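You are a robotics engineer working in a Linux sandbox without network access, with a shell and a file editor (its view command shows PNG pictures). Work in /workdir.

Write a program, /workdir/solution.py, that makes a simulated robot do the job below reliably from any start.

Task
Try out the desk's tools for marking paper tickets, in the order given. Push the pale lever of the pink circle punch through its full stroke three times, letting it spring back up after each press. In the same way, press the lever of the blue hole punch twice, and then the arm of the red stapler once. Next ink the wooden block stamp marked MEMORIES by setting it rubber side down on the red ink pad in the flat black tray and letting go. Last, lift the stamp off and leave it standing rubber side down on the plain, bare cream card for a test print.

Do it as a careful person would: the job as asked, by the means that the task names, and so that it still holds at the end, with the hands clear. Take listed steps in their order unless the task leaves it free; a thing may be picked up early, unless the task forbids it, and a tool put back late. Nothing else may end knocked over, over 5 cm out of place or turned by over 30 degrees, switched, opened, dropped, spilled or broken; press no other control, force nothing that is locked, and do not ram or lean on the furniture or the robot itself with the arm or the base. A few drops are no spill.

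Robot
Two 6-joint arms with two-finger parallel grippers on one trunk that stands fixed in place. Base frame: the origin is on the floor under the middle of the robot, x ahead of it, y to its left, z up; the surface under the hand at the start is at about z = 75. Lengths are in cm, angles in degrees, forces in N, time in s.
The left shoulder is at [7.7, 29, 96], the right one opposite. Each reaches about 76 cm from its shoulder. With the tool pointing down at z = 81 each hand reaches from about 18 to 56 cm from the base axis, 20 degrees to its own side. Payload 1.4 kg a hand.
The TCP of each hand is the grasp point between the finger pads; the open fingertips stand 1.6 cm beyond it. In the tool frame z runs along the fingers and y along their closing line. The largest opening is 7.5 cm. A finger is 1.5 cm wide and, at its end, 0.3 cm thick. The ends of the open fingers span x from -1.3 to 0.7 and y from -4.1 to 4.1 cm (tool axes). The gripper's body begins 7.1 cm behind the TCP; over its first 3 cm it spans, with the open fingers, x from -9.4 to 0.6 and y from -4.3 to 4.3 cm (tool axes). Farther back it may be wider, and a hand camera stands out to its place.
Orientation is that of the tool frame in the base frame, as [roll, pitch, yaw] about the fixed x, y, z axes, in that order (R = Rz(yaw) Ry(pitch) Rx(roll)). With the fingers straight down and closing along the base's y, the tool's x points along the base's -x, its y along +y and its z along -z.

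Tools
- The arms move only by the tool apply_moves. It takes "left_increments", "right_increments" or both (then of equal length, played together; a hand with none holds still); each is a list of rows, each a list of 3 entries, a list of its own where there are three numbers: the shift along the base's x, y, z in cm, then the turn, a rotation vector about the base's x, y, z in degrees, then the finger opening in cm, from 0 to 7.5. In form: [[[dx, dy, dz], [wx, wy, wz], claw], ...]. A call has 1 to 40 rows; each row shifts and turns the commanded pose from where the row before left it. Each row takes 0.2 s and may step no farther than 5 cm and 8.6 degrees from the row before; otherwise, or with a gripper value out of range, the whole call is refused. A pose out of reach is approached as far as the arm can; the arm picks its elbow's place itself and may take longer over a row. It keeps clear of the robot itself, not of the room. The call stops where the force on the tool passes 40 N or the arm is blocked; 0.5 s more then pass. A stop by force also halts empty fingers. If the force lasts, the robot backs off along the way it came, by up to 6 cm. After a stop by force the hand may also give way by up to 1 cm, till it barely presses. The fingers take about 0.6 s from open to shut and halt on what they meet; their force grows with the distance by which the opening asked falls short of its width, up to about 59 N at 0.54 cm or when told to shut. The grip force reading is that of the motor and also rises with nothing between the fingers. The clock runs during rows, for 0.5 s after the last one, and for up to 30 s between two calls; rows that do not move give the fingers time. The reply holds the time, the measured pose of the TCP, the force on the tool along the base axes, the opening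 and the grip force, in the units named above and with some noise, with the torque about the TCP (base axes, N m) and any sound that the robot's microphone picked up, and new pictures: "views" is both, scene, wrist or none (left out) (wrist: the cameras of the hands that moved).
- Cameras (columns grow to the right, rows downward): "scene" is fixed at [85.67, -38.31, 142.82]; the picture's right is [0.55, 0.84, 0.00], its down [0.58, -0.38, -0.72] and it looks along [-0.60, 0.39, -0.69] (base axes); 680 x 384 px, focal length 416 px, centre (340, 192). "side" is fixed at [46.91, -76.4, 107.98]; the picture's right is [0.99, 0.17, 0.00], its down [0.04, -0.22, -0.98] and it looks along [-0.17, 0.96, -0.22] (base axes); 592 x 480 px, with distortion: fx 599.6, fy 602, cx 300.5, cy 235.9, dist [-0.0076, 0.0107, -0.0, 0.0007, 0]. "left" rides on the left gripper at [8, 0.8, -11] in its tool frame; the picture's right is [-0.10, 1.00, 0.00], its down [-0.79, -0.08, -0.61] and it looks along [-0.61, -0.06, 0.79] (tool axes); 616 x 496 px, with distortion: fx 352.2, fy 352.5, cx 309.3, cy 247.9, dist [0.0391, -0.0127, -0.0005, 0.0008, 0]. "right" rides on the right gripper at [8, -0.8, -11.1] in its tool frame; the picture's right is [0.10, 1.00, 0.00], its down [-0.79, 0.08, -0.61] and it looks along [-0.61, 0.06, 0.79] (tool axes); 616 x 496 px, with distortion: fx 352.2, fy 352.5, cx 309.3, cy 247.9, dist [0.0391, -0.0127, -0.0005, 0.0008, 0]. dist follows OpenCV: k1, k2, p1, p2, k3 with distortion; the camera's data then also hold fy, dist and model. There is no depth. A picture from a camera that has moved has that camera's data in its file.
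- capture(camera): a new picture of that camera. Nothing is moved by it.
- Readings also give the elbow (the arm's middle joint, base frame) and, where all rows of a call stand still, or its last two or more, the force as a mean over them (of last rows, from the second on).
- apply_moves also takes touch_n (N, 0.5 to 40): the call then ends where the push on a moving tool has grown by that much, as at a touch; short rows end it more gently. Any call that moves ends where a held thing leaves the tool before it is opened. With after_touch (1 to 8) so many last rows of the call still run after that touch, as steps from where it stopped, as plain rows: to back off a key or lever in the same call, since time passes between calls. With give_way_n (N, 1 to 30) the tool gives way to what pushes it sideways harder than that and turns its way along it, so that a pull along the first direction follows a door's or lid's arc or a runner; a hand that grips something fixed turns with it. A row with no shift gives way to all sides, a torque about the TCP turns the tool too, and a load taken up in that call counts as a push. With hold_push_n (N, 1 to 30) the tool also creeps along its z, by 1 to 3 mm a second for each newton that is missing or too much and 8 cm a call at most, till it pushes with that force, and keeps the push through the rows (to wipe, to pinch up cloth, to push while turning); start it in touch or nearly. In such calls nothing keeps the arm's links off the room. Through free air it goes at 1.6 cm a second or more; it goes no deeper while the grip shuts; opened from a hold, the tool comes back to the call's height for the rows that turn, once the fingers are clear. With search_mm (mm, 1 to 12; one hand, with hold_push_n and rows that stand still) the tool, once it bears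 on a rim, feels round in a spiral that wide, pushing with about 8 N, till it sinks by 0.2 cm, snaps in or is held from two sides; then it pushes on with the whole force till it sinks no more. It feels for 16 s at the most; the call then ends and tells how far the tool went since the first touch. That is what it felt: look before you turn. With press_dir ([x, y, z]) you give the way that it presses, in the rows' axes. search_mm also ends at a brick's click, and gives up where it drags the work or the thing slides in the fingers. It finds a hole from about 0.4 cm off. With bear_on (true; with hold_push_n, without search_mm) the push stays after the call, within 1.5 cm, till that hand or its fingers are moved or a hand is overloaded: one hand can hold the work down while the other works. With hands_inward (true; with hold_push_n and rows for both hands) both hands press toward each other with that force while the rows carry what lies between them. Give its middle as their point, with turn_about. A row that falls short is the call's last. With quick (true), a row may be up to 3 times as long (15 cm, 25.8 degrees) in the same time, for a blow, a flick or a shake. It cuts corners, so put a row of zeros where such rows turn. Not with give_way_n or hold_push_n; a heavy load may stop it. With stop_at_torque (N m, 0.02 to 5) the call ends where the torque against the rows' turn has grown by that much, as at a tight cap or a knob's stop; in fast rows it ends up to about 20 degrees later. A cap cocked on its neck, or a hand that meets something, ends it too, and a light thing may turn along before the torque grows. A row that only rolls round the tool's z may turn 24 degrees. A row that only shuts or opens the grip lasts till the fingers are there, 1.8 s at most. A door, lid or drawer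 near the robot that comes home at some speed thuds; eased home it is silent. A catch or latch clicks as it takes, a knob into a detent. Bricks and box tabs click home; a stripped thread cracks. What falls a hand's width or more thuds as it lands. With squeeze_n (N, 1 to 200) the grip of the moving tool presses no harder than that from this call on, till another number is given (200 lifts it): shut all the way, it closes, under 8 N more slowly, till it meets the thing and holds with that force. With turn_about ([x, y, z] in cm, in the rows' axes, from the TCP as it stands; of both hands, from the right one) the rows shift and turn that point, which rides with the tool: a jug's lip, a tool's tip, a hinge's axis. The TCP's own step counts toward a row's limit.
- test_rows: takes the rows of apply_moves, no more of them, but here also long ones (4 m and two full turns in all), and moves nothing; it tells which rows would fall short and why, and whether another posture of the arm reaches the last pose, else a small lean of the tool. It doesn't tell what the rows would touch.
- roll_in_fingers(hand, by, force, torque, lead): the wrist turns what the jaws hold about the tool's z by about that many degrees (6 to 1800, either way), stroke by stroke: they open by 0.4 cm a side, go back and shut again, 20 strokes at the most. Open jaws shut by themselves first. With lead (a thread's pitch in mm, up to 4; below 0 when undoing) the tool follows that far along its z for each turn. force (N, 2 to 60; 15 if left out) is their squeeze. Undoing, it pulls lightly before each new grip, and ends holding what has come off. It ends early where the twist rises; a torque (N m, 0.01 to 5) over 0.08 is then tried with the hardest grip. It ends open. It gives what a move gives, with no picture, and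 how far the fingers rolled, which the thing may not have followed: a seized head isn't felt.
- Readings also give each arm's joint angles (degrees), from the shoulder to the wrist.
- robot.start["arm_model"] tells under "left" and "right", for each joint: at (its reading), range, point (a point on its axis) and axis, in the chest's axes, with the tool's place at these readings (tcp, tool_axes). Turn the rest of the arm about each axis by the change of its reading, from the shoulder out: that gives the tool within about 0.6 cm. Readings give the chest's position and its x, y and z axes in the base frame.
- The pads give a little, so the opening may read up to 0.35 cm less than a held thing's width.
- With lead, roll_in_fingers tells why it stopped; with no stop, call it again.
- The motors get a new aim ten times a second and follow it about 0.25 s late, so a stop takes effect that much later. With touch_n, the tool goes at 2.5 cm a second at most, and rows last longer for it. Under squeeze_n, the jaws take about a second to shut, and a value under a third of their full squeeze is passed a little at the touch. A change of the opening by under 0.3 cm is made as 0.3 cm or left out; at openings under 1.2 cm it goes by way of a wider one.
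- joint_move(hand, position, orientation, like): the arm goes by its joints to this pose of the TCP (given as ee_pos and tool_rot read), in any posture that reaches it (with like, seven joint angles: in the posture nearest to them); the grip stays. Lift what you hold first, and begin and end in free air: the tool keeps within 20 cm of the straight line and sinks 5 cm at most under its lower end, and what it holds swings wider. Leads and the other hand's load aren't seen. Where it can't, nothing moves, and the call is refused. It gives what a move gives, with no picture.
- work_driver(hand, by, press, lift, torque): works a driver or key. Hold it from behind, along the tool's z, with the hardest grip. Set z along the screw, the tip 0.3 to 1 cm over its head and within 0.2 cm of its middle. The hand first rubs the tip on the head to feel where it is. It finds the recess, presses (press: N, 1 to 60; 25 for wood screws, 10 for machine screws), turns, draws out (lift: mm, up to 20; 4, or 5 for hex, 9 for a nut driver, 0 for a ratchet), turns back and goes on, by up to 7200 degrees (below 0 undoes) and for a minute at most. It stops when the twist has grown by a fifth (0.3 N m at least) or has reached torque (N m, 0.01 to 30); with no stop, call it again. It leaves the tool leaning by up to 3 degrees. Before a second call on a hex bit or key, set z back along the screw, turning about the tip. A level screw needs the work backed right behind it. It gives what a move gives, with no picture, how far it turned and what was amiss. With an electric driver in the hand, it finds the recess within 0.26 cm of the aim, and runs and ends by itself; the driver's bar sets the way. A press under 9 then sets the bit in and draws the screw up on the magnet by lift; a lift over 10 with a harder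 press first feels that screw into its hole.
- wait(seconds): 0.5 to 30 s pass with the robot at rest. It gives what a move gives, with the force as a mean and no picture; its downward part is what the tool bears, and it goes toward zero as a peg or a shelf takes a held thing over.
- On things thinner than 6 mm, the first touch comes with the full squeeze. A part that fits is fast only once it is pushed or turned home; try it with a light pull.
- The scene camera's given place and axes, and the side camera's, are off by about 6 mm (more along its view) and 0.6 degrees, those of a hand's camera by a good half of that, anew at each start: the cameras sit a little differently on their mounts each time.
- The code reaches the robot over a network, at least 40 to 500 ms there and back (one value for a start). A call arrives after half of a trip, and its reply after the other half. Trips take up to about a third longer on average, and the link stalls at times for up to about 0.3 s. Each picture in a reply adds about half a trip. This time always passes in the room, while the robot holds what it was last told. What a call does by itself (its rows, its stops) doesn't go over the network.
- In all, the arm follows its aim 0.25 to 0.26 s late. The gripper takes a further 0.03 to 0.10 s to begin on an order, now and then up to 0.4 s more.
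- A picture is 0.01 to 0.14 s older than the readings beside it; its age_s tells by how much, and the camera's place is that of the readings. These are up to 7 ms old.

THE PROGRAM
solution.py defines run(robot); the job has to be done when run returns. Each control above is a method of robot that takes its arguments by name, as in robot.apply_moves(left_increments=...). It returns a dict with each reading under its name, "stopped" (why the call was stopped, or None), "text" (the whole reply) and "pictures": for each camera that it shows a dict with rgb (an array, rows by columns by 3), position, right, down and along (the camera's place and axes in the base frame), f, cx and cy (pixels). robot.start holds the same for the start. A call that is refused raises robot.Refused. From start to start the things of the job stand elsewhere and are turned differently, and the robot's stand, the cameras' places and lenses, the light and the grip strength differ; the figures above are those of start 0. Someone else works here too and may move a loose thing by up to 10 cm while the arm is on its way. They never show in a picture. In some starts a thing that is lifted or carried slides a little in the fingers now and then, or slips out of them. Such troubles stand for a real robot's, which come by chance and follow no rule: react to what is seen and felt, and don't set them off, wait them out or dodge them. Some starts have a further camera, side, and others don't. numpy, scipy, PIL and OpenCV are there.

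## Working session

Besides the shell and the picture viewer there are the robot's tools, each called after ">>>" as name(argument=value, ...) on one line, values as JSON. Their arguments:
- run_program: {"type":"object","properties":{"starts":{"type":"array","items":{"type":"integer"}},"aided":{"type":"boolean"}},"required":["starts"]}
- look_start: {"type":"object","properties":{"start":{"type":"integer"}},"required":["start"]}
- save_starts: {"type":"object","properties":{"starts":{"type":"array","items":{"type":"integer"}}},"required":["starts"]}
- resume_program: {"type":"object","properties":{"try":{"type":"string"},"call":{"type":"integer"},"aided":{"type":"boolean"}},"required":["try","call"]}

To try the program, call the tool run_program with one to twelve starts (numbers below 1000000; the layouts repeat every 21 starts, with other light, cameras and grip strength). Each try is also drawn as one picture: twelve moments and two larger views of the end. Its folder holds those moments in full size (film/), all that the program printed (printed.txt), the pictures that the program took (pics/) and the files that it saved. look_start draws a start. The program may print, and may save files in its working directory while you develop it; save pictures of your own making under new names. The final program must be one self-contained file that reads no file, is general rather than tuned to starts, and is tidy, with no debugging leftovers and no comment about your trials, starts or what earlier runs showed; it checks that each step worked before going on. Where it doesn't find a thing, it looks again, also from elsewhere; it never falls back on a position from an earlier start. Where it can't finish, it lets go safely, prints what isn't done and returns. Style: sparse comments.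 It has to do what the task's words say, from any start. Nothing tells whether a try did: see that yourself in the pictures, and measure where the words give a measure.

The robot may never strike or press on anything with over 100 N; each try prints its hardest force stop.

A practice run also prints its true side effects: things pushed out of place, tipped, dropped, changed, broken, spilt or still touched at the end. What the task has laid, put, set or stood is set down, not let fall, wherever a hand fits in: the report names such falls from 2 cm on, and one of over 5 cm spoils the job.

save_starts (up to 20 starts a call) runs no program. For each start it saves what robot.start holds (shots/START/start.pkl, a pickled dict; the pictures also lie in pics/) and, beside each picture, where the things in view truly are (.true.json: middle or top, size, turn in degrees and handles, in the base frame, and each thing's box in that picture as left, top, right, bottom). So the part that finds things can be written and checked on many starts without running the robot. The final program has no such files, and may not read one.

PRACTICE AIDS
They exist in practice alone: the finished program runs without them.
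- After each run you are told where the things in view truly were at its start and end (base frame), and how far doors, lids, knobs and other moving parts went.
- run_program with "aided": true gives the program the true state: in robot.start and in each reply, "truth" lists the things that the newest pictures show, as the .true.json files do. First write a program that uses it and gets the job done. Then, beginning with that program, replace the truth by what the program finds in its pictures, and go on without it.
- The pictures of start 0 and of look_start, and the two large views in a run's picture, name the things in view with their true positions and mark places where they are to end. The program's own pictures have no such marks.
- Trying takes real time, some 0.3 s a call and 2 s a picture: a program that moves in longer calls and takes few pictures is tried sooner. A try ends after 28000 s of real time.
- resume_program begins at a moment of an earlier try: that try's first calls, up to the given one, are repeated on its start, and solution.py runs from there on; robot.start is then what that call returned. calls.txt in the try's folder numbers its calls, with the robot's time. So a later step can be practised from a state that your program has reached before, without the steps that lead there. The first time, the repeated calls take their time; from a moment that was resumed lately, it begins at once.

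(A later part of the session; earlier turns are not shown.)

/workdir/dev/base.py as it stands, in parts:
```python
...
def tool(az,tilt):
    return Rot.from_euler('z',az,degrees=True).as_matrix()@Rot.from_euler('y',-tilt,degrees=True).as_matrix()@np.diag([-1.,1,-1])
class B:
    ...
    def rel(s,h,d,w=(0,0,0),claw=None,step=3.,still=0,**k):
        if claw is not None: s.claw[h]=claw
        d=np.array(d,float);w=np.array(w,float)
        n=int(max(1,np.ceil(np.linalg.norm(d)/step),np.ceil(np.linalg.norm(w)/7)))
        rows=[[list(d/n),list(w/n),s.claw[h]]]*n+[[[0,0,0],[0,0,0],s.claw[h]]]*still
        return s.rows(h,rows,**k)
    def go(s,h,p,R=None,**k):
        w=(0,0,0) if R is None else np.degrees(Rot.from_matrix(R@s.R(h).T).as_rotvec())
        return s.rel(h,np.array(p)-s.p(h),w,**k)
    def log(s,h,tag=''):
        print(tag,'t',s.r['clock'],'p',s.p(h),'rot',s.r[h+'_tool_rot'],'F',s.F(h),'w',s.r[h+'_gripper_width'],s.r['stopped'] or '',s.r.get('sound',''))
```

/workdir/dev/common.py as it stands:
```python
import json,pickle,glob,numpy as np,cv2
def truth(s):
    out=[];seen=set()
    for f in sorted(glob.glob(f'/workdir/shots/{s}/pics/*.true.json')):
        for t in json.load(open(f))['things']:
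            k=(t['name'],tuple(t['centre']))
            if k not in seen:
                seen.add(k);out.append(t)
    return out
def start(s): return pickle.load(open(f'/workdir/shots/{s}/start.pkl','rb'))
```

>>> run_program(starts=[0], aided=true)

```text
start 0: the program ran to its end; ended at 117 s after 67 calls; force stops 0; side effects: none; picture: runs/003_start0/film.png
truly, at the start (base frame, cm): punch lever middle [44.5, -5.0, 80.8], turned to -14.0 degrees (shut -14.0, open 0.0); hole punch lever middle [43.0, -22.0, 80.8], turned to -0.0 degrees (shut 0.0, open 16.0); stapler arm middle [42.0, 9.9, 79.1], turned to -0.0 degrees (shut 0.0, open 9.0); rubber stamp middle [32.0, 9.4, 76.2], turned 145.0 degrees; red ink pad middle [45.7, 26.4, 75.8], turned -137.0 degrees; card middle [57.5, -10.5, 75.0], turned 89.0 degrees; punch ram middle [44.0, -5.0, 78.8], slid to 1.22 (shut -0.1, open 1.4); card strip middle [41.2, -7.0, 76.2], turned -90.0 degrees; stapler middle [42.0, 10.0, 76.6], turned -90.0 degrees; hole punch middle [44.0, -22.0, 76.9], turned -90.0 degrees; circle punch middle [42.8, -5.0, 77.5], turned -90.0 degrees; self-adhesive button middle [62.1, 27.5, 75.4], turned -70.0 degrees; card strip middle [58.0, -36.5, 75.0], turned -93.0 degrees; self-adhesive button middle [66.5, -18.5, 75.3], turned -40.0 degrees; self-adhesive button middle [67.0, -8.5, 75.3], turned -90.0 degrees; self-adhesive button middle [67.5, -13.5, 75.3], turned -65.0 degrees
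truly, at the end (base frame, cm): punch lever middle [44.5, -5.0, 80.8], turned to -14.0 degrees (shut -14.0, open 0.0); hole punch lever middle [43.0, -22.0, 80.8], turned to -0.0 degrees (shut 0.0, open 16.0); stapler arm middle [42.0, 9.8, 79.1], turned to -0.0 degrees (shut 0.0, open 9.0); rubber stamp middle [32.0, 9.4, 76.2], turned 145.0 degrees; red ink pad middle [45.7, 26.4, 75.8], turned -137.0 degrees; card middle [57.5, -10.5, 75.0], turned 89.0 degrees; stapler middle [42.0, 9.9, 76.6], turned -90.0 degrees; punch ram middle [44.0, -5.0, 78.8], slid to 1.22 (shut -0.1, open 1.4); circle punch middle [42.8, -5.0, 77.5], turned -90.0 degrees; card strip middle [41.2, -7.0, 76.2], turned -90.0 degrees; self-adhesive button middle [62.1, 27.5, 75.4], turned -70.0 degrees; heart sticker middle [65.3, 25.0, 75.2], turned -90.0 degrees; long piece of twine middle [67.8, 16.9, 75.5]; short piece of twine middle [64.1, 28.7, 75.3]; ticket booth sticker middle [68.3, 11.9, 75.6], turned -90.0 degrees; scrapbook page middle [69.6, 23.0, 75.2], turned -95.0 degrees
truly, parts that move: punch lever turns from -14 (shut) to 0 (open) degrees: -14 at the start, -14 to -2 on the way, -14 at the end; hole punch lever turns from 0 (shut) to 16 (open) degrees: -0 at the start, -0 to 16 on the way, -0 at the end; stapler arm turns from 0 (shut) to 9 (open) degrees: -0 at the start, -0 to 9 on the way, -0 at the end; punch ram slides from -1 (shut) to 14 (open) mm: 12.2 at the start, 1.7 to 12.2 on the way, 12.2 at the end
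-22.04  81.6 ] rot [-180.0, -1.8, -179.7] F [-1.3 -0.3 14.7] w 0.0  
15 now 16.0 t 71.0 p [ 39.38 -22.03  81.57] rot [-180.0, -1.8, -179.7] F [-2.5 -0.8 17.4] w 0.0  
16 now 16.0 t 72.7 p [ 39.39 -22.07  81.55] rot [-180.0, -1.8, -179.7] F [-2.3  0.1 19.5] w 0.0  
17 now 16.0 t 74.4 p [ 39.39 -22.05  81.53] rot [-180.0, -1.8, -179.7] F [-1.9 -1.2 20.4] w 0.0  
up now -0.0 t 76.3 p [ 39.49 -22.15  86.69] rot [-179.6, -2.1, -179.7] F [-0.4 -0.5 -2.5] w 0.0  
above t 80.7 p [41.87 13.97 92.28] rot [179.8, 0.4, 179.9] F [-9.1  2.  -2.2] w 7.49  
near t 82.2 p [42.27 13.79 85.22] rot [180.0, 0.6, 180.0] F [ 0.4 -0.5  2.1] w 7.49  
near2 t 84.1 p [42.02 13.9  83.55] rot [-179.8, -0.2, -179.9] F [-0.9 -0.1  0.9] w 0.0  
0 now -0.0 t 86.0 p [42.   13.99 83.27] rot [-179.8, -0.2, -179.9] F [-0.5 -0.9  2. ] w 0.0  
1 now -0.0 t 87.8 p [41.97 14.03 82.95] rot [-179.8, -0.2, -179.9] F [-0.1 -0.4  2.2] w 0.0  
2 now -0.0 t 89.5 p [41.94 14.1  82.52] rot [-179.8, -0.4, -179.9] F [-1.7  0.5  2.5] w 0.0  
3 now 0.3 t 91.2 p [41.96 14.12 82.44] rot [-179.8, -0.3, -179.9] F [-0.7 -1.1  2.6] w 0.0  
4 now 2.1 t 92.9 p [41.97 14.2  82.13] rot [-179.8, -0.4, -179.9] F [-0.1 -0.4  4.3] w 0.0  
5 now 3.4 t 94.6 p [41.96 14.26 81.9 ] rot [-179.8, -0.4, -179.8] F [-0.7 -0.2  3.4] w 0.0  
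6 now 5.3 t 96.3 p [41.94 14.29 81.56] rot [-179.9, -0.5, -179.8] F [0.4 0.5 4.2] w 0.0  
7 now 6.2 t 98.0 p [41.94 14.32 81.42] rot [-179.9, -0.5, -179.8] F [-0.8 -1.5  4.9] w 0.0  
8 now 8.0 t 99.7 p [41.92 14.32 81.08] rot [179.9, -0.6, -179.9] F [-1.6  0.6  4.6] w 0.0  
9 now 9.0 t 101.5 p [41.93 14.38 80.88] rot [179.8, -0.5, -179.9] F [0.2 0.2 7.1] w 0.0  
10 now 9.0 t 103.2 p [41.93 14.36 80.86] rot [179.8, -0.5, -179.9] F [ 0.1 -0.7  8.8] w 0.0  
11 now 9.0 t 104.9 p [41.93 14.35 80.84] rot [179.9, -0.5, -179.9] F [-0.2  0.4 10.7] w 0.0  
12 now 9.0 t 106.6 p [41.95 14.35 80.82] rot [179.9, -0.5, -179.9] F [-0.5  0.7 11.6] w 0.0  
13 now 9.0 t 108.3 p [41.94 14.33 80.8 ] rot [179.9, -0.5, -179.9] F [ 0.   0.2 13.3] w 0.0  
14 now 9.0 t 110.0 p [41.94 14.32 80.78] rot [-179.9, -0.6, -179.9] F [ 1.8 -0.2 14.9] w 0.0  
15 now 9.0 t 111.7 p [41.95 14.31 80.77] rot [-179.8, -0.6, -179.9] F [-1.2  0.3 16.8] w 0.0  
16 now 9.0 t 113.4 p [41.94 14.34 80.76] rot [-179.8, -0.6, -179.9] F [-2.4  0.5 18.2] w 0.0  
17 now 9.0 t 115.1 p [41.93 14.31 80.74] rot [-179.7, -0.6, 180.0] F [-1.2  1.3 19.7] w 0.0  
up now -0.0 t 117.0 p [41.46 14.4  85.26] rot [-179.9, -2.3, -180.0] F [-3.3  2.2 -2.9] w 0.0
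```

```bash
cd /workdir/runs/003_start0; ls . film; ls pics | head -20; head -66 printed.txt | cut -c1-200; head -5 calls.txt
```

```text
.:
calls.txt
film
film.png
pics
printed.txt
solution.py

film:
00_0s.png
01_14s.png
02_27s.png
03_38s.png
04_56s.png
05_66s.png
06_84s.png
07_95s.png
08_101s.png
09_107s.png
10_113s.png
11_117s.png
000_left.json
000_left.png
000_right.json
000_right.png
000_scene.json
000_scene.png
000_side.json
000_side.png
002_right.json
002_right.png
003_right.json
003_right.png
003_scene.json
003_scene.png
004_scene.json
004_scene.png
005_scene.json
005_scene.png
006_scene.json
006_scene.png
<class 'list'> ['Refused', 'start']
above t 1.8 p [40.81 -5.37 92.28] rot [179.8, 0.5, -179.8] F [-9.4 -6.9 -2.7] w 7.49  
near t 3.1 p [40.83 -4.57 87.39] rot [179.8, 0.5, 179.8] F [-2.8 -3.1  1.1] w 7.49  
near2 t 5.0 p [40.5  -4.99 85.24] rot [-179.9, -0.6, 180.0] F [-0.6 -0.2  1. ] w 0.0  
clock: 5.0
left_ee_pos: [30.18, 14.26, 98.33]
left_tool_rot: [179.7, 0.3, -179.8]
left_wrist_force: [-0.8, 0.2, 0.7]
left_mean force: [0.02, -0.15, -0.29]
left_torque: [0.02, 0.0, -0.04]
left_gripper_width: 7.49
left_finger_force: 0.0
left_joint angles: [29.0, 11.7, 0.0, 90.8, 77.4, 90.4, 29.2]
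left_elbow: [12.38, 26.4, 121.8]
right_ee_pos: [40.5, -4.99, 85.24]
right_tool_rot: [-179.9, -0.6, 180.0]
right_wrist_force: [-0.6, -0.2, 1.0]
right_mean force: [-0.27, 0.46, 1.46]
right_torque: [-0.09, 0.01, 0.01]
right_gripper_width: 0.0
right_finger_force: 41.7
right_joint angles: [32.7, 48.1, 0.0, 65.7, 66.7, 89.8, 32.6]
right_elbow: [24.21, -18.3, 113.6]
right joints allow a turn about the tool's z of: [80.0, -150.0]
chest position: [-0.01, -0.01, 96.0]
chest axes: [[1.0, 0.0, 0.0], [0.0, 1.0, 0.0], [0.0, 0.0, 1.0]]
0 now -14.0 t 6.9 p [40.61 -4.87 85.02] rot [-180.0, -0.3, -179.9] F [-0.3  0.   1.9] w 0.0  
1 now -14.0 t 8.6 p [40.65 -4.87 84.72] rot [-180.0, -0.3, 180.0] F [ 0.  -0.5  1.6] w 0.0  
2 now -14.0 t 10.3 p [40.66 -4.89 84.28] rot [-180.0, -0.3, 180.0] F [ 0.3 -0.1  2. ] w 0.0  
3 now -13.8 t 12.0 p [40.67 -4.87 83.92] rot [179.9, -0.3, 180.0] F [0.4 0.2 2. ] w 0.0  
4 now -12.6 t 13.7 p [40.63 -4.89 83.7 ] rot [179.9, -0.4, -180.0] F [0.3 0.4 2.8] w 0.0  
5 now -11.4 t 15.4 p [40.6  -4.85 83.5 ] rot [179.8, -0.4, -179.9] F [0.  0.4 3. ] w 0.0  
6 now -9.3 t 17.2 p [40.52 -4.85 83.14] rot [179.8, -0.6, 180.0] F [ 0.1 -0.9  4.2] w 0.0  
7 now -7.3 t 18.9 p [40.46 -4.87 82.83] rot [179.8, -0.7, 180.0] F [-0.2  0.5  4.3] w 0.0  
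8 now -5.5 t 20.6 p [40.42 -4.86 82.52] rot [179.8, -0.9, 180.0] F [-0.7  0.7  3.7] w 0.0  
9 now -3.9 t 22.3 p [40.42 -4.89 82.25] rot [179.8, -1.0, 180.0] F [-0.2  0.   5.8] w 0.0  
10 now -3.6 t 24.0 p [40.39 -4.9  82.17] rot [179.8, -1.0, 180.0] F [-1.7 -0.6  6.9] w 0.0  
11 now -3.3 t 25.7 p [40.39 -4.9  82.12] rot [179.7, -1.0, 180.0] F [0.8 1.9 7.7] w 0.0  
12 now -2.9 t 27.4 p [40.36 -4.86 82.03] rot [179.7, -1.0, 180.0] F [1.1 0.8 9.5] w 0.0  
13 now -2.8 t 29.1 p [40.37 -4.88 82.  ] rot [179.5, -1.1, 180.0] F [ 2.2  0.9 11.7] w 0.0  
14 now -2.6 t 30.9 p [40.38 -4.89 81.93] rot [179.4, -1.1, 180.0] F [ 1.9  1.3 11.9] w 0.0  
15 now -2.2 t 32.6 p [40.36 -4.88 81.86] rot [179.3, -1.2, 180.0] F [ 4.1  1.9 14.1] w 0.0  
16 now -2.2 t 34.3 p [40.33 -4.85 81.84] rot [179.3, -1.2, -179.9] F [ 1.8  0.4 14.2] w 0.0  
17 now -2.0 t 36.0 p [40.35 -4.87 81.8 ] rot [179.2, -1.2, -179.9] F [ 1.2  0.1 16.2] w 0.0  
up now -14.0 t 37.9 p [40.13 -5.18 86.74] rot [-179.4, -2.4, 180.0] F [-1.   1.6 -3.9] w 0.0  
above t 40.2 p [ 40.88 -21.79  92.56] rot [179.9, 0.8, 179.7] F [-0.9 -0.2 -1. ] w 7.49  
near t 41.5 p [ 40.53 -22.03  87.65] rot [179.7, 1.5, -179.7] F [1.8 0.2 2.3] w 7.49  
near2 t 43.4 p [ 40.05 -22.09  85.05] rot [-179.9, -0.4, -179.7] F [-0.4  0.4  1.1] w 0.0  
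0 now -0.0 t 45.3 p [ 40.13 -22.09  84.69] rot [-179.9, -0.3, -179.7] F [0.6 0.3 1.6] w 0.0  
1 now -0.0 t 47.1 p [ 40.11 -22.05  84.26] rot [-179.9, -0.4, -179.7] F [ 0.2 -0.2  1.3] w 0.0  
2 now -0.0 t 48.8 p [ 40.09 -22.    83.88] rot [-179.9, -0.4, -179.6] F [ 0.3 -0.4  2.3] w 0.0  
3 now 0.5 t 50.5 p [ 40.08 -22.02  83.8 ] rot [-179.9, -0.4, -179.6] F [1.2 0.9 3. ] w 0.0  
4 now 1.7 t 52.2 p [ 40.02 -22.03  83.59] rot [-179.9, -0.4, -179.7] F [-0.4 -0.3  5.3] w 0.0  
5 now 3.3 t 53.9 p [ 39.92 -21.98  83.37] rot [180.0, -0.5, -179.6] F [-1.7 -1.   5.2] w 0.0  
6 now 5.0 t 55.6 p [ 39.83 -21.99  83.13] rot [180.0, -0.8, -179.6] F [ 0.6 -0.9  6.9] w 0.0  
7 now 6.7 t 57.3 p [ 39.73 -22.    82.89] rot [180.0, -0.9, -179.6] F [-0.6 -0.9  7.2] w 0.0  
8 now 8.2 t 59.0 p [ 39.67 -22.    82.68] rot [180.0, -1.1, -179.6] F [-0.9 -0.8  8. ] w 0.0  
9 now 9.7 t 60.7 p [ 39.61 -22.04  82.49] rot [-180.0, -1.3, -179.7] F [0.  0.6 9.2] w 0.0  
10 now 11.6 t 62.4 p [ 39.51 -22.01  82.23] rot [-180.0, -1.5, -179.6] F [-0.9  0.5  9.8] w 0.0  
11 now 12.6 t 64.1 p [ 39.47 -22.02  82.08] rot [180.0, -1.4, -179.6] F [ 0.  -0.2 11.5] w 0.0  
12 now 13.5 t 65.9 p [ 39.45 -22.06  81.95] rot [-180.0, -1.4, -179.7] F [-1.5 -1.7 12.2] w 0.0  
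13 now 15.5 t 67.6 p [ 39.38 -22.04  81.69] rot [180.0, -1.7, -179.7] F [-1.5 -0.3 13. ] w 0.0  
14 now 16.0 t 69.3 p [ 39.38 -22.04  81.6 ] rot [-180.0, -1.8, -179.7] F [-1.3 -0.3 14.7] w 0.0  
15 now 16.0 t 71.0 p [ 39.38 -22.03  81.57] rot [-180.0, -1.8, -179.7] F [-2.5 -0.8 17.4] w 0.0  
16 now 16.0 t 72.7 p [ 39.39 -22.07  81.55] rot [-180.0, -1.8, -179.7] F [-2.3  0.1 19.5] w 0.0  
17 now 16.0 t 74.4 p [ 39.39 -22.05  81.53] rot [-180.0, -1.8, -179.7] F [-1.9 -1.2 20.4] w 0.0  
1 1.8 s apply_moves
2 3.1 s apply_moves
3 5.0 s apply_moves
4 6.9 s apply_moves
5 8.6 s apply_moves
```

View /workdir/runs/003_start0/film.png

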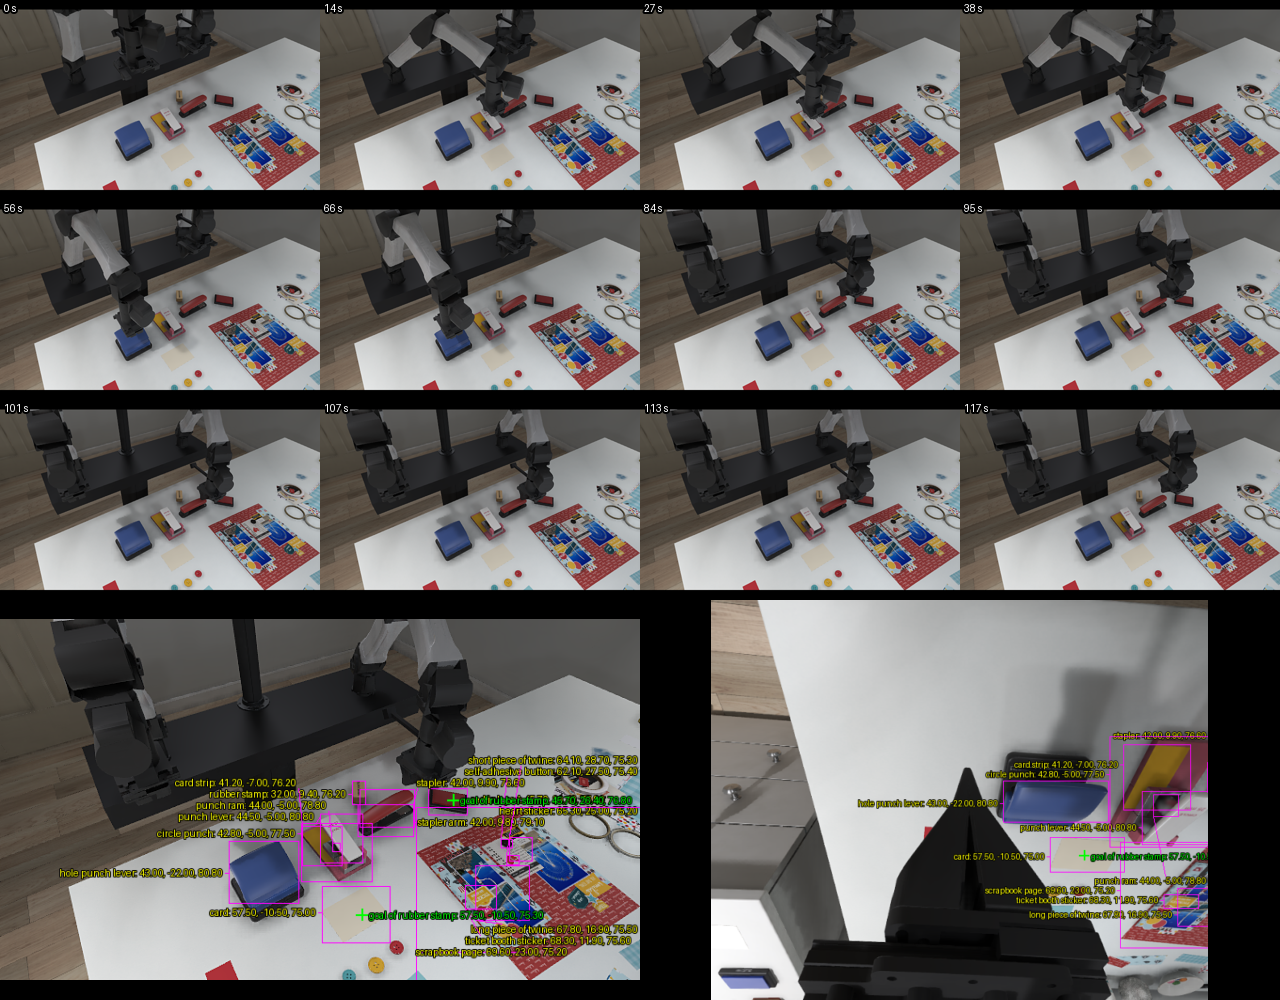

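```bash
cd /workdir; cat dev/base.py > solution.py; cat >> solution.py <<'E'
def run(robot):
    b=B(robot)
    pl=np.array(b.T['punch lever']['pivot'])
    h,name,p='right','punch lever',pl+[-8.5,0,2.9]
    b.go(h,[p[0],p[1],92],tool(0,0),claw=7.5);b.log(h,'above')
    b.go(h,[p[0],p[1],p[2]+3],tool(0,0),claw=0,still=3,views='both');b.log(h,'near2')
    for k in range(2):
        b.rel(h,[0,0,-3.6],step=1,still=2,views='scene');n=3.6
        for i in range(16):
            b.rel(h,[0,0,-.7],still=3,views='scene' if k else 'both');n+=.7
            b.log(h,f"{i} now {b.T[name]['now']} ram {b.T.get('punch ram',{}).get('now')} {b.r.get('right_mean force')} {b.T['circle punch']['centre']} {b.T['circle punch']['tilt']}")
            if b.r['stopped']: print(b.r['text'][-400:]);break
        robot.capture(camera='side')
        b.rel(h,[0,0,n],views='scene');b.log(h,f"up now {b.T[name]['now']}")
        b.go(h,[p[0],p[1],p[2]+3],views='both');b.log(h,'near2')
E
```

```text
(no output)
```

>>> run_program(starts=[0], aided=true)

```text
start 0: the program ran to its end; ended at 81 s after 41 calls; force stops 0; side effects: none; picture: runs/004_start0/film.png
truly, at the start (base frame, cm): punch lever middle [44.5, -5.0, 80.8], turned to -14.0 degrees (shut -14.0, open 0.0); hole punch lever middle [43.0, -22.0, 80.8], turned to -0.0 degrees (shut 0.0, open 16.0); stapler arm middle [42.0, 9.9, 79.1], turned to -0.0 degrees (shut 0.0, open 9.0); rubber stamp middle [32.0, 9.4, 76.2], turned 145.0 degrees; red ink pad middle [45.7, 26.4, 75.8], turned -137.0 degrees; card middle [57.5, -10.5, 75.0], turned 89.0 degrees; punch ram middle [44.0, -5.0, 78.8], slid to 1.22 (shut -0.1, open 1.4); card strip middle [41.2, -7.0, 76.2], turned -90.0 degrees; stapler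 middle [42.0, 10.0, 76.6], turned -90.0 degrees; hole punch middle [44.0, -22.0, 76.9], turned -90.0 degrees; circle punch middle [42.8, -5.0, 77.5], turned -90.0 degrees; self-adhesive button middle [62.1, 27.5, 75.4], turned -70.0 degrees; card strip middle [58.0, -36.5, 75.0], turned -93.0 degrees; self-adhesive button middle [66.5, -18.5, 75.3], turned -40.0 degrees; self-adhesive button middle [67.0, -8.5, 75.3], turned -90.0 degrees; self-adhesive button middle [67.5, -13.5, 75.3], turned -65.0 degrees
truly, at the end (base frame, cm): punch lever middle [42.9, -5.6, 80.8], turned to -14.0 degrees (shut -14.0, open 0.0); hole punch lever middle [43.0, -22.0, 80.8], turned to -0.0 degrees (shut 0.0, open 16.0); stapler arm middle [42.0, 9.9, 79.1], turned to -0.0 degrees (shut 0.0, open 9.0); rubber stamp middle [32.0, 9.4, 76.2], turned 145.0 degrees; red ink pad middle [45.7, 26.4, 75.8], turned -137.0 degrees; card middle [57.5, -10.5, 75.0], turned 89.0 degrees; punch ram middle [42.3, -5.6, 78.8], slid to 1.22 (shut -0.1, open 1.4); circle punch middle [41.2, -5.6, 77.5], turned -89.0 degrees; card strip middle [39.6, -7.6, 76.2], turned -89.0 degrees; stapler middle [42.0, 10.0, 76.6], turned -90.0 degrees; hole punch middle [44.0, -22.0, 76.9], turned -90.0 degrees; self-adhesive button middle [67.0, -8.5, 75.3], turned -90.0 degrees; self-adhesive button middle [67.5, -13.5, 75.3], turned -65.0 degrees; self-adhesive button middle [66.5, -18.5, 75.3], turned -40.0 degrees; ticket booth sticker middle [68.3, 11.9, 75.6], turned -90.0 degrees; self-adhesive button middle [67.5, -23.5, 75.3], turned -15.0 degrees
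truly, parts that move: punch lever turns from -14 (shut) to 0 (open) degrees: -14 at the start, -14 to 0 on the way, -14 at the end; hole punch lever turns from 0 (shut) to 16 (open) degrees: -0 at the start, -0 to -0 on the way, -0 at the end; stapler arm turns from 0 (shut) to 9 (open) degrees: -0 at the start, -0 to -0 on the way, -0 at the end; punch ram slides from -1 (shut) to 14 (open) mm: 12.2 at the start, -0 to 12.2 on the way, 12.2 at the end
] 0 t 52.9 p [40.35 -4.73 81.63] rot [178.2, -1.7, -180.0] F [1.6 1.  7.5] w 0.0  
4 now 0.0 ram -0.0 [0.71, 0.3, 10.71] [42.2, -5.3, 77.5] 0 t 54.8 p [40.37 -4.76 81.59] rot [178.1, -1.7, -180.0] F [ 0.7  0.8 10.7] w 0.0  
5 now 0.0 ram -0.0 [1.77, 0.62, 13.25] [42.2, -5.3, 77.5] 0 t 56.7 p [40.36 -4.74 81.54] rot [178.1, -1.7, -180.0] F [ 2.2  1.4 12.9] w 0.0  
6 now 0.0 ram -0.0 [1.34, 0.13, 15.3] [42.2, -5.3, 77.5] 0 t 58.6 p [40.34 -4.7  81.5 ] rot [178.0, -1.7, -179.9] F [ 1.5  1.1 16.8] w 0.0  
7 now 0.0 ram -0.0 [1.31, 0.16, 17.9] [42.2, -5.3, 77.5] 0 t 60.5 p [40.33 -4.69 81.46] rot [177.8, -1.9, -179.9] F [ 1.9  0.8 18.2] w 0.0  
8 now 0.0 ram -0.0 [0.98, -0.73, 20.29] [42.2, -5.3, 77.5] 0 t 62.4 p [40.32 -4.67 81.42] rot [177.6, -2.0, -179.9] F [ 0.7 -0.5 20.9] w 0.0  
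9 now 0.0 ram -0.0 [0.31, -1.45, 22.86] [42.2, -5.3, 77.5] 0 t 64.3 p [40.32 -4.65 81.36] rot [177.5, -2.1, -179.9] F [ 0.1 -0.9 22.5] w 0.0  
10 now 0.0 ram -0.0 [-0.97, -2.25, 25.26] [42.2, -5.3, 77.5] 0 t 66.2 p [40.32 -4.64 81.32] rot [177.4, -2.1, -179.9] F [-1.3 -1.6 25.2] w 0.0  
11 now 0.0 ram -0.0 [-2.87, -3.27, 27.23] [42.2, -5.2, 77.5] 0 t 68.1 p [40.31 -4.64 81.3 ] rot [177.2, -2.2, -179.9] F [-2.9 -3.  28.2] w 0.0  
12 now 0.0 ram -0.0 [-4.08, -5.03, 29.71] [42.2, -5.2, 77.5] 0 t 70.0 p [40.32 -4.64 81.25] rot [177.0, -2.4, -180.0] F [-4.4 -4.8 29.7] w 0.0  
13 now 0.0 ram -0.0 [-5.09, -6.04, 30.76] [42.2, -5.2, 77.5] 0 t 72.0 p [40.21 -4.7  80.86] rot [177.0, -3.0, 180.0] F [-5.4 -5.2 30.4] w 0.0  
14 now 0.0 ram -0.0 [-5.59, -6.23, 32.94] [42.2, -5.2, 77.5] 0 t 73.9 p [40.2  -4.7  80.76] rot [177.0, -3.2, 180.0] F [-5.8 -6.  32.6] w 0.0  
15 now -5.2 ram 0.45 [-4.63, -6.23, 35.36] [41.2, -5.6, 77.5] 0 t 75.7 p [39.39 -5.02 82.31] rot [176.9, -5.5, 179.9] F [ 0.3 -0.6  4.9] w 0.0 stopped in row 4 (right hand): the arm was blocked (hand on something outside); the commanded pose is now the measured one 
gles: [31.4, 50.3, 0.0, 69.7, 63.1, 84.5, 31.6]
right_elbow: [25.0, -18.4, 112.92]
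right joints allow a turn about the tool's z of: [80.0, -150.0]
chest position: [-0.02, -0.01, 96.0]
chest axes: [[1.0, 0.0001, 0.0001], [-0.0001, 1.0, 0.0], [-0.0001, 0.0, 1.0]]
stops so far: 2
stopped in row 4 (right hand): the arm was blocked (hand on something outside); the commanded pose is now the measured one
up now -14.0 t 78.4 p [40.14 -4.77 94.17] rot [176.6, -3.5, 180.0] F [2.6 1.9 1. ] w 0.0  
near2 t 80.2 p [40.61 -4.69 86.15] rot [176.1, -2.8, 179.9] F [2.9 2.6 2.1] w 0.0
```

```bash
cd /workdir/runs/004_start0; grep -E "^([0-9]+ now|up|near|stop)" printed.txt | head -26| cut -c1-260; ls pics | grep png | tr '\n' ' '; cd /workdir; cat > dev/mont.py <<'E'
import sys,cv2,numpy as np
def mont(files,out,cols=3,w=460,crop=None,gamma=1):
    ims=[]
    for f in files:
        i=cv2.imread(f) if isinstance(f,str) else f
        if crop: i=i[crop[1]:crop[3],crop[0]:crop[2]]
        i=cv2.resize(i,(w,int(w*i.shape[0]/i.shape[1])),interpolation=cv2.INTER_AREA if w<i.shape[1] else cv2.INTER_CUBIC)
        if gamma!=1: i=(255*(i/255.)**gamma).astype(np.uint8)
        if isinstance(f,str): cv2.putText(i,f.split('/')[-1][:-4],(3,14),0,.45,(0,255,255),1)
        ims.append(i)
    h=max(i.shape[0] for i in ims)
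    ims=[np.pad(i,((0,h-i.shape[0]),(0,0),(0,0))) for i in ims]
    while len(ims)%cols: ims.append(ims[0]*0)
    cv2.imwrite(out,np.vstack([np.hstack(ims[k:k+cols]) for k in range(0,len(ims),cols)]))
if __name__=='__main__':
    mont(sys.argv[3:],'/workdir/view/m.png',int(sys.argv[1]),int(sys.argv[2]))
E
cd runs/004_start0/pics; python3 ../../../dev/mont.py 3 460 002_right.png 008_right.png 014_right.png 017_right.png $(ls *side.png | tail -2)
```

```text
near2 t 4.1 p [40.56 -4.79 85.93] rot [179.9, 0.4, -179.8] F [0.4 0.7 1.7] w 0.0  
0 now -4.1 ram 0.35 [-1.24, -1.24, 4.88] [42.9, -5.0, 77.5] 0 t 8.5 p [40.34 -4.69 82.28] rot [179.8, -0.3, -179.8] F [-1.6 -1.7  4.9] w 0.0  
1 now -3.6 ram 0.32 [1.32, 0.33, 7.18] [42.9, -5.0, 77.5] 0 t 10.7 p [40.32 -4.72 82.19] rot [179.9, -0.4, -179.8] F [0.2 0.  7.3] w 0.0  
2 now -3.0 ram 0.26 [1.38, 0.23, 9.44] [42.9, -5.0, 77.5] 0 t 12.8 p [40.32 -4.71 82.06] rot [179.8, -0.3, -179.8] F [ 0.6 -1.   8.7] w 0.0  
3 now -2.5 ram 0.22 [1.59, 0.19, 12.06] [42.9, -5.0, 77.5] 0 t 14.9 p [40.29 -4.72 81.94] rot [179.8, -0.3, -179.8] F [ 1.7  0.9 11.5] w 0.0  
4 now -2.1 ram 0.18 [1.41, -0.39, 14.38] [42.9, -5.0, 77.5] 0 t 17.0 p [40.31 -4.73 81.83] rot [179.7, -0.4, -179.8] F [ 2.1 -0.4 14.4] w 0.0  
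5 now -1.7 ram 0.15 [1.88, 0.11, 16.86] [42.9, -5.0, 77.5] 0 t 19.1 p [40.27 -4.7  81.74] rot [179.6, -0.4, -179.8] F [ 0.7  0.9 16.4] w 0.0  
6 now 0.0 ram -0.0 [1.69, -0.09, 18.36] [42.9, -5.0, 77.5] 0 t 21.2 p [40.31 -4.7  81.45] rot [179.5, -0.3, -179.8] F [ 1.4 -0.2 18.7] w 0.0  
7 now 0.0 ram -0.0 [0.54, -0.64, 20.63] [42.9, -5.0, 77.5] 0 t 23.4 p [40.31 -4.7  81.41] rot [179.4, -0.3, -179.8] F [ 0.  -0.4 20.5] w 0.0  
8 now 0.0 ram -0.0 [0.03, -1.56, 22.94] [42.9, -5.0, 77.5] 0 t 25.5 p [40.28 -4.7  81.37] rot [179.4, -0.3, -179.8] F [-0.8 -1.4 22.1] w 0.0  
9 now 0.0 ram -0.0 [-4.95, -4.62, 24.69] [42.9, -5.0, 77.5] 0 t 27.6 p [40.29 -4.71 81.32] rot [179.2, -0.5, -179.8] F [-4.5 -5.1 25.7] w 0.0  
10 now 0.0 ram -0.0 [-5.92, -5.62, 27.12] [42.9, -5.0, 77.5] 0 t 29.7 p [40.32 -4.69 81.27] rot [179.2, -0.5, -179.8] F [-5.9 -5.  27.6] w 0.0  
11 now 0.0 ram -0.0 [-5.21, -5.37, 29.79] [42.9, -5.0, 77.5] 0 t 31.9 p [40.34 -4.69 81.21] rot [179.1, -0.8, -179.8] F [-5.3 -5.1 30.1] w 0.0  
12 now 0.0 ram -0.0 [-5.09, -5.11, 31.01] [42.9, -5.0, 77.5] 0 t 34.0 p [40.23 -4.77 80.81] rot [179.3, -1.3, -179.8] F [-5.6 -6.1 31.6] w 0.0  
13 now 0.0 ram -0.0 [-3.37, -4.67, 33.21] [42.9, -5.0, 77.5] 0 t 36.1 p [40.23 -4.79 80.76] rot [179.0, -1.6, -179.8] F [-3.1 -3.9 32.4] w 0.0  
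14 now -4.2 ram 0.37 [-6.43, -7.2, 35.94] [42.2, -5.3, 77.5] 0 t 38.1 p [39.62 -5.08 82.26] rot [179.1, -3.2, -179.9] F [-0.9 -0.2  6. ] w 0.0 stopped in row 4 (right hand): the arm was blocked (hand on something outside); the commanded pose is now the measure
stops so far: 1
stopped in row 4 (right hand): the arm was blocked (hand on something outside); the commanded pose is now the measured one
up now -14.0 t 41.0 p [40.2  -4.92 94.46] rot [178.8, -1.8, -179.9] F [-1.2 -0.7 -1.5] w 0.0  
near2 t 42.7 p [40.73 -4.59 86.3 ] rot [178.3, -1.1, -179.9] F [4.  2.3 1.9] w 0.0  
0 now -8.1 ram 0.71 [0.26, -0.14, 4.37] [42.2, -5.3, 77.5] 0 t 47.1 p [40.44 -4.65 82.84] rot [178.2, -1.3, -179.9] F [ 0.  -0.5  3.3] w 0.0  
1 now -5.0 ram 0.43 [-0.18, -0.11, 5.07] [42.2, -5.3, 77.5] 0 t 49.0 p [40.4  -4.68 82.34] rot [178.2, -1.5, -179.9] F [0.1 0.5 4. ] w 0.0  
2 now -1.8 ram 0.16 [-0.58, -0.74, 5.83] [42.2, -5.3, 77.5] 0 t 51.0 p [40.37 -4.73 81.89] rot [178.2, -1.7, -180.0] F [-0.8 -0.5  5.1] w 0.0  
3 now 0.0 ram -0.0 [1.56, 1.17, 8.31] [42.2, -5.3, 77.5] 0 t 52.9 p [40.35 -4.73 81.63] rot [178.2, -1.7, -180.0] F [1.6 1.  7.5] w 0.0  
4 now 0.0 ram -0.0 [0.71, 0.3, 10.71] [42.2, -5.3, 77.5] 0 t 54.8 p [40.37 -4.76 81.59] rot [178.1, -1.7, -180.0] F [ 0.7  0.8 10.7] w 0.0  
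5 now 0.0 ram -0.0 [1.77, 0.62, 13.25] [42.2, -5.3, 77.5] 0 t 56.7 p [40.36 -4.74 81.54] rot [178.1, -1.7, -180.0] F [ 2.2  1.4 12.9] w 0.0  
000_left.png 000_right.png 000_scene.png 000_side.png 002_right.png 002_scene.png 003_scene.png 004_right.png 004_scene.png 005_right.png 005_scene.png 006_right.png 006_scene.png 007_right.png 007_scene.png 008_right.png 008_scene.png 009_right.png 009_scene.png 010_right.png 010_scene.png 011_right.png 011_scene.png 012_right.png 012_scene.png 013_right.png 013_scene.png 014_right.png 014_scene.png 015_right.png 015_scene.png 016_right.png 016_scene.png 017_right.png 017_scene.png 018_right.png 018_scene.png 019_side.png 020_scene.png 021_right.png 021_scene.png 022_scene.png 023_scene.png 024_scene.png 025_scene.png 026_scene.png 027_scene.png 028_scene.png 029_scene.png 030_scene.png 031_scene.png 032_scene.png 033_scene.png 034_scene.png 035_scene.png 036_scene.png 037_scene.png 038_scene.png 039_side.png 040_scene.png 041_right.png 041_scene.png 
```

View /workdir/view/m.png

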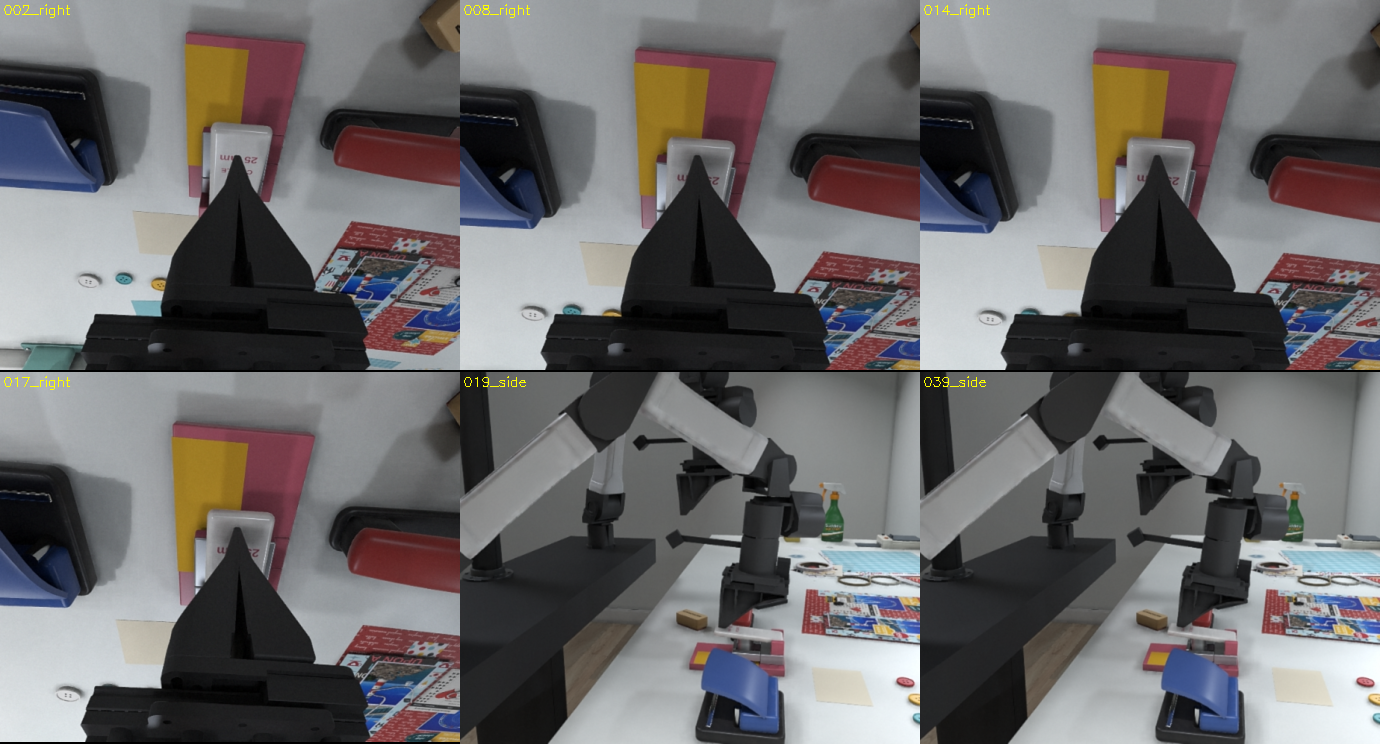

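```bash
cd /workdir/dev; cat > truecam.py <<'E'
import numpy as np,cv2,json
from scipy.spatial.transform import Rotation as Rot
from scipy.optimize import least_squares
def KD(p):
    K=np.array([[p['f'],0,p['cx']],[0,p.get('fy',p['f']),p['cy']],[0,0,1.]]);return K,np.array(p.get('dist',np.zeros(5)),float)
def pose(p):
    R=np.array([p['right'],p['down'],p['along']],float).T
    u,_,v=np.linalg.svd(R);return u@v,np.array(p['position'],float)
def proj(P,R,c,K,D):
    X=(P-c)@R;x=X[:,:2]/X[:,2:];r2=(x**2).sum(1,keepdims=True)
    x=x*(1+D[0]*r2+D[1]*r2**2)+np.c_[2*D[2]*x[:,0]*x[:,1]+D[3]*(r2[:,0]+2*x[:,0]**2),D[2]*(r2[:,0]+2*x[:,1]**2)+2*D[3]*x[:,0]*x[:,1]]
    return x*[K[0,0],K[1,1]]+K[:2,2]
def corners(t):
    s=np.array(t['size'])/2;g=np.array([[a,b,c] for a in(-1,1) for b in(-1,1) for c in (-1,1)])*s
    return Rot.from_euler('z',t['yaw'],degrees=True).apply(g)+t['centre']
def fit(p,things,W,H,names=('card','card strip','red ink pad','rubber stamp','self-adhesive button','hole punch','stapler','circle punch'),verbose=False):
    K,D=KD(p);R0,c0=pose(p)
    T=[t for t in things if t['name'] in names and 'box' in t and t.get('tilt',0)<3]
    C=[corners(t) for t in T]
    def f(x,raw=False):
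        R=Rot.from_rotvec(x[:3]).as_matrix()@R0;c=c0+x[3:];o=[]
        for t,P in zip(T,C):
            u=proj(P,R,c,K,D);b=np.array(t['box'],float)
            r=np.r_[u.min(0),u.max(0)]-b
            ok=(b[0]>0)&(b[1]>0)&(b[2]<W)&(b[3]<H)
            o.append(r*ok)
        return np.array(o) if raw else np.r_[np.concatenate(o),x[3:]*.2,x[:3]*2]
    r=least_squares(f,np.zeros(6),loss='soft_l1',f_scale=1)
    if verbose:
        for t,e in zip(T,f(r.x,True)): print('   ',t['name'],e.round(1))
    return Rot.from_rotvec(r.x[:3]).as_matrix()@R0,c0+r.x[3:],r.x,f(r.x,True)
E
python3 -c "
from common import *;from truecam import *
np.set_printoptions(precision=2,suppress=True)
for cam in ('scene','right','left'):
    d=start(0);p=d['pictures'][cam];H,W=p['rgb'].shape[:2]
    R,c,x,e=fit(p,json.load(open(f'../shots/0/pics/000_{cam}.true.json'))['things'],W,H,verbose=True);print(cam,np.degrees(x[:3]),x[3:])
"
```

```text
    rubber stamp [0.2 0.9 0.4 1.3]
    red ink pad [-0.9 -1.5  0.4  0.1]
    card [-0.2 -0.  -1.7 -1.1]
    card strip [0.4 1.3 4.  0.3]
    stapler [ -2.4 -10.9   3.9   2.6]
    hole punch [ -0.7 -30.5   3.5   1.4]
    circle punch [  0.  -17.2   1.1   0.8]
    self-adhesive button [-3.6 -2.6 -0.1  1.9]
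    card strip [ 0. -0.  0.  0.]
    self-adhesive button [-0. -0. -0.  0.]
    self-adhesive button [-4.9 -5.   1.4  1.3]
    self-adhesive button [-4.3 -5.3  1.   1.6]
scene [-0.8  -0.21  0.42] [1.31 1.66 1.01]
    rubber stamp [-5.1 -2.  -1.1  2. ]
    red ink pad [-0. -0.  0.  0.]
    card [-0.3 -0.4 -0.  -0.9]
    card strip [ 0.1  0.2  0.2 -0. ]
    stapler [-4.1 -1.  18.6 17.7]
    hole punch [-8.  -2.2  1.3  6.8]
    circle punch [-0.3 -0.6 11.6  1.8]
    self-adhesive button [-3.4 -1.3  0.2  0.6]
    card strip [ 1.3 -0.4  8.3 13.8]
    self-adhesive button [-3.2 -2.6  3.6  2.5]
    self-adhesive button [-0.3 -0.7  0.7  0.7]
    self-adhesive button [-2.8 -2.2  2.8  1.8]
right [-0.42  1.61 -0.9 ] [ 0.25 -0.6   0.54]
    rubber stamp [ 0.3 -1.1  1.1  1.4]
    red ink pad [-4.6 -0.4 -1.5 14.7]
    card [-0.1 -2.8 32.   0.4]
    card strip [ 3.5 -0.7  0.2  0.9]
    stapler [-6.8 -0.8 -0.1 24. ]
    hole punch [-0. -0.  0.  0.]
    circle punch [-17.3  -0.7   5.1   0.2]
    card strip [-0. -0. -0.  0.]
left [ 0.41 -0.6   1.56] [-0.45 -0.48  1.51]
```

```bash
cd /workdir/dev; cat > colstat.py <<'E'
from common import *;from truecam import *
np.set_printoptions(precision=2,suppress=True,linewidth=200)
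S={}
for s in range(40):
    d=start(s);T={t['name']:t for t in truth(s)}
    for cam in ('scene','side'):
        p=d['pictures'][cam];K,D=KD(p);R,c=pose(p);im=cv2.GaussianBlur(p['rgb'].astype(np.float32),(0,0),.8);H,W=im.shape[:2]
        def at(P):
            u=np.round(proj(np.atleast_2d(P),R,c,K,D)).astype(int);ok=(u[:,0]>=0)&(u[:,1]>=0)&(u[:,0]<W)&(u[:,1]<H)
            return im[u[ok,1],u[ok,0]]
        cp=np.array(T['circle punch']['centre'])
        g=np.array([[x,y,75] for x in np.arange(-12,20,1.) for y in np.arange(-30,40,1.)])+[cp[0],cp[1],0]
        v=at(g);wh=np.median(v,0)
        pts={'blue':np.array(T['hole punch lever']['centre'])+[-1,0,.7],'pink':[cp[0]-5,cp[1]+2.3,76.2],'yellow':[cp[0]-4.8,cp[1]-2,76.2],'lever':[cp[0]+2.5,cp[1],81.2],
         'stapler':np.array(T['stapler arm']['centre'])+[0,1,1],'pad':np.array(T['red ink pad']['centre'])+[0,0,.8],'stamp':np.array(T['rubber stamp']['centre']),'card':T['card']['centre']}
        for k,P in pts.items():
            v=at(np.array(P,float))
            if not len(v):continue
            w=wh
            if k=='card':
                a=np.linspace(0,6.28,40);w=np.median(at(np.array(P)+np.c_[7.5*np.cos(a),7.5*np.sin(a),0*a]),0)
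            l=np.log((v[0]+4)/(w+4));S.setdefault(k,[]).append([l[0]-l[1],l[2]-l[1],l.max()])
        S.setdefault('white',[]).append([np.log(wh[0]/wh[1]),np.log(wh[2]/wh[1]),wh[1]])
for k,v in S.items():
    v=np.array(v);print(k,len(v));print(np.percentile(v,[0,5,15,50,85,95,100],axis=0).T)
E
python3 colstat.py
```

```text
blue 80
[[-0.35 -0.31 -0.28 -0.25 -0.16 -0.11 -0.03]
 [ 0.11  0.29  0.37  0.45  0.48  0.5   0.5 ]
 [-0.45 -0.4  -0.33 -0.22 -0.13 -0.09  0.1 ]]
pink 80
[[-0.    0.01  0.05  0.61  0.66  0.69  0.97]
 [-0.59 -0.02 -0.    0.13  0.16  0.18  0.2 ]
 [-0.33 -0.29 -0.25 -0.15  0.1   0.13  0.15]]
yellow 80
[[-0.28  0.01  0.17  0.24  0.26  0.27  0.44]
 [-1.28 -1.22 -1.2  -1.16 -0.35  0.    0.48]
 [-0.3  -0.2  -0.02  0.05  0.12  0.15  0.37]]
lever 80
[[-0.05 -0.02 -0.02 -0.    0.01  0.02  0.02]
 [-0.02 -0.01 -0.01 -0.    0.01  0.01  0.01]
 [-0.08  0.11  0.14  0.18  0.25  0.28  0.35]]
stapler 80
[[ 0.38  0.61  0.72  0.82  0.87  0.91  0.92]
 [-0.06 -0.04 -0.03 -0.02 -0.    0.01  0.05]
 [-0.41 -0.33 -0.26 -0.19 -0.14 -0.09 -0.03]]
pad 80
[[ 0.03  0.35  0.49  0.79  1.05  1.21  1.33]
 [-0.01 -0.    0.01  0.03  0.05  0.06  0.08]
 [-0.5  -0.41 -0.39 -0.3  -0.2  -0.13  0.11]]
stamp 80
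[[ 0.06  0.11  0.13  0.16  0.2   0.23  0.78]
 [-0.4  -0.38 -0.35 -0.28 -0.24 -0.13 -0.02]
 [-1.28 -0.73 -0.51 -0.24 -0.03  0.01  0.27]]
card 80
[[ 0.03  0.04  0.04  0.05  0.05  0.05  0.06]
 [-0.1  -0.09 -0.09 -0.08 -0.08 -0.07 -0.06]
 [-0.03 -0.01  0.01  0.02  0.04  0.04  0.06]]
white 80
[[ -0.06  -0.01   0.     0.03   0.06   0.08   0.13]
 [ -0.09  -0.04  -0.02  -0.     0.03   0.04   0.06]
 [110.75 123.03 129.02 148.77 164.61 174.15 188.64]]
```

```bash
cd /workdir; cat dev/base.py > solution.py; cat >> solution.py <<'E'
def run(robot):
    b=B(robot)
    def shot(h,target,az,tilt,dist):
        R=tool(az,tilt)
        cam=np.array([8,.8 if h=='left' else -.8,-11]);look=np.array([-.61,0,.79])*np.cos(.35)+np.array([.79,0,.61])*np.sin(.35)
        p=np.array(target)-R@(cam+dist*look)
        b.go(h,p,R);b.go(h,p,R,still=2,views='wrist');b.log(h,f'{az} {tilt}')
    for h,names in (('right',['hole punch','circle punch']),('left',['stapler','red ink pad','rubber stamp'])):
        for n in names:
            c=np.array(b.T[n]['centre'])
            base=np.degrees(np.arctan2(c[1]-(30 if h=='left' else -30),c[0]-6))
            for az,tilt,dist in ((0,0,25),(-70,10,25),(-50,45,30),(0,45,30),(50,45,30),(70,10,25)):
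                if n=='rubber stamp' and tilt>40: tilt=20
                if tilt>40: 
                    shot(h,c+[0,0,2],base+az,tilt,dist-4) if False else shot(h,c+[0,0,2],base+az,tilt-8,dist)
                else: shot(h,c,base+az,tilt,dist)
        b.go(h,[30,-35 if h=='right' else 35,98],tool(0,0))
E
```

```text
(no output)
```

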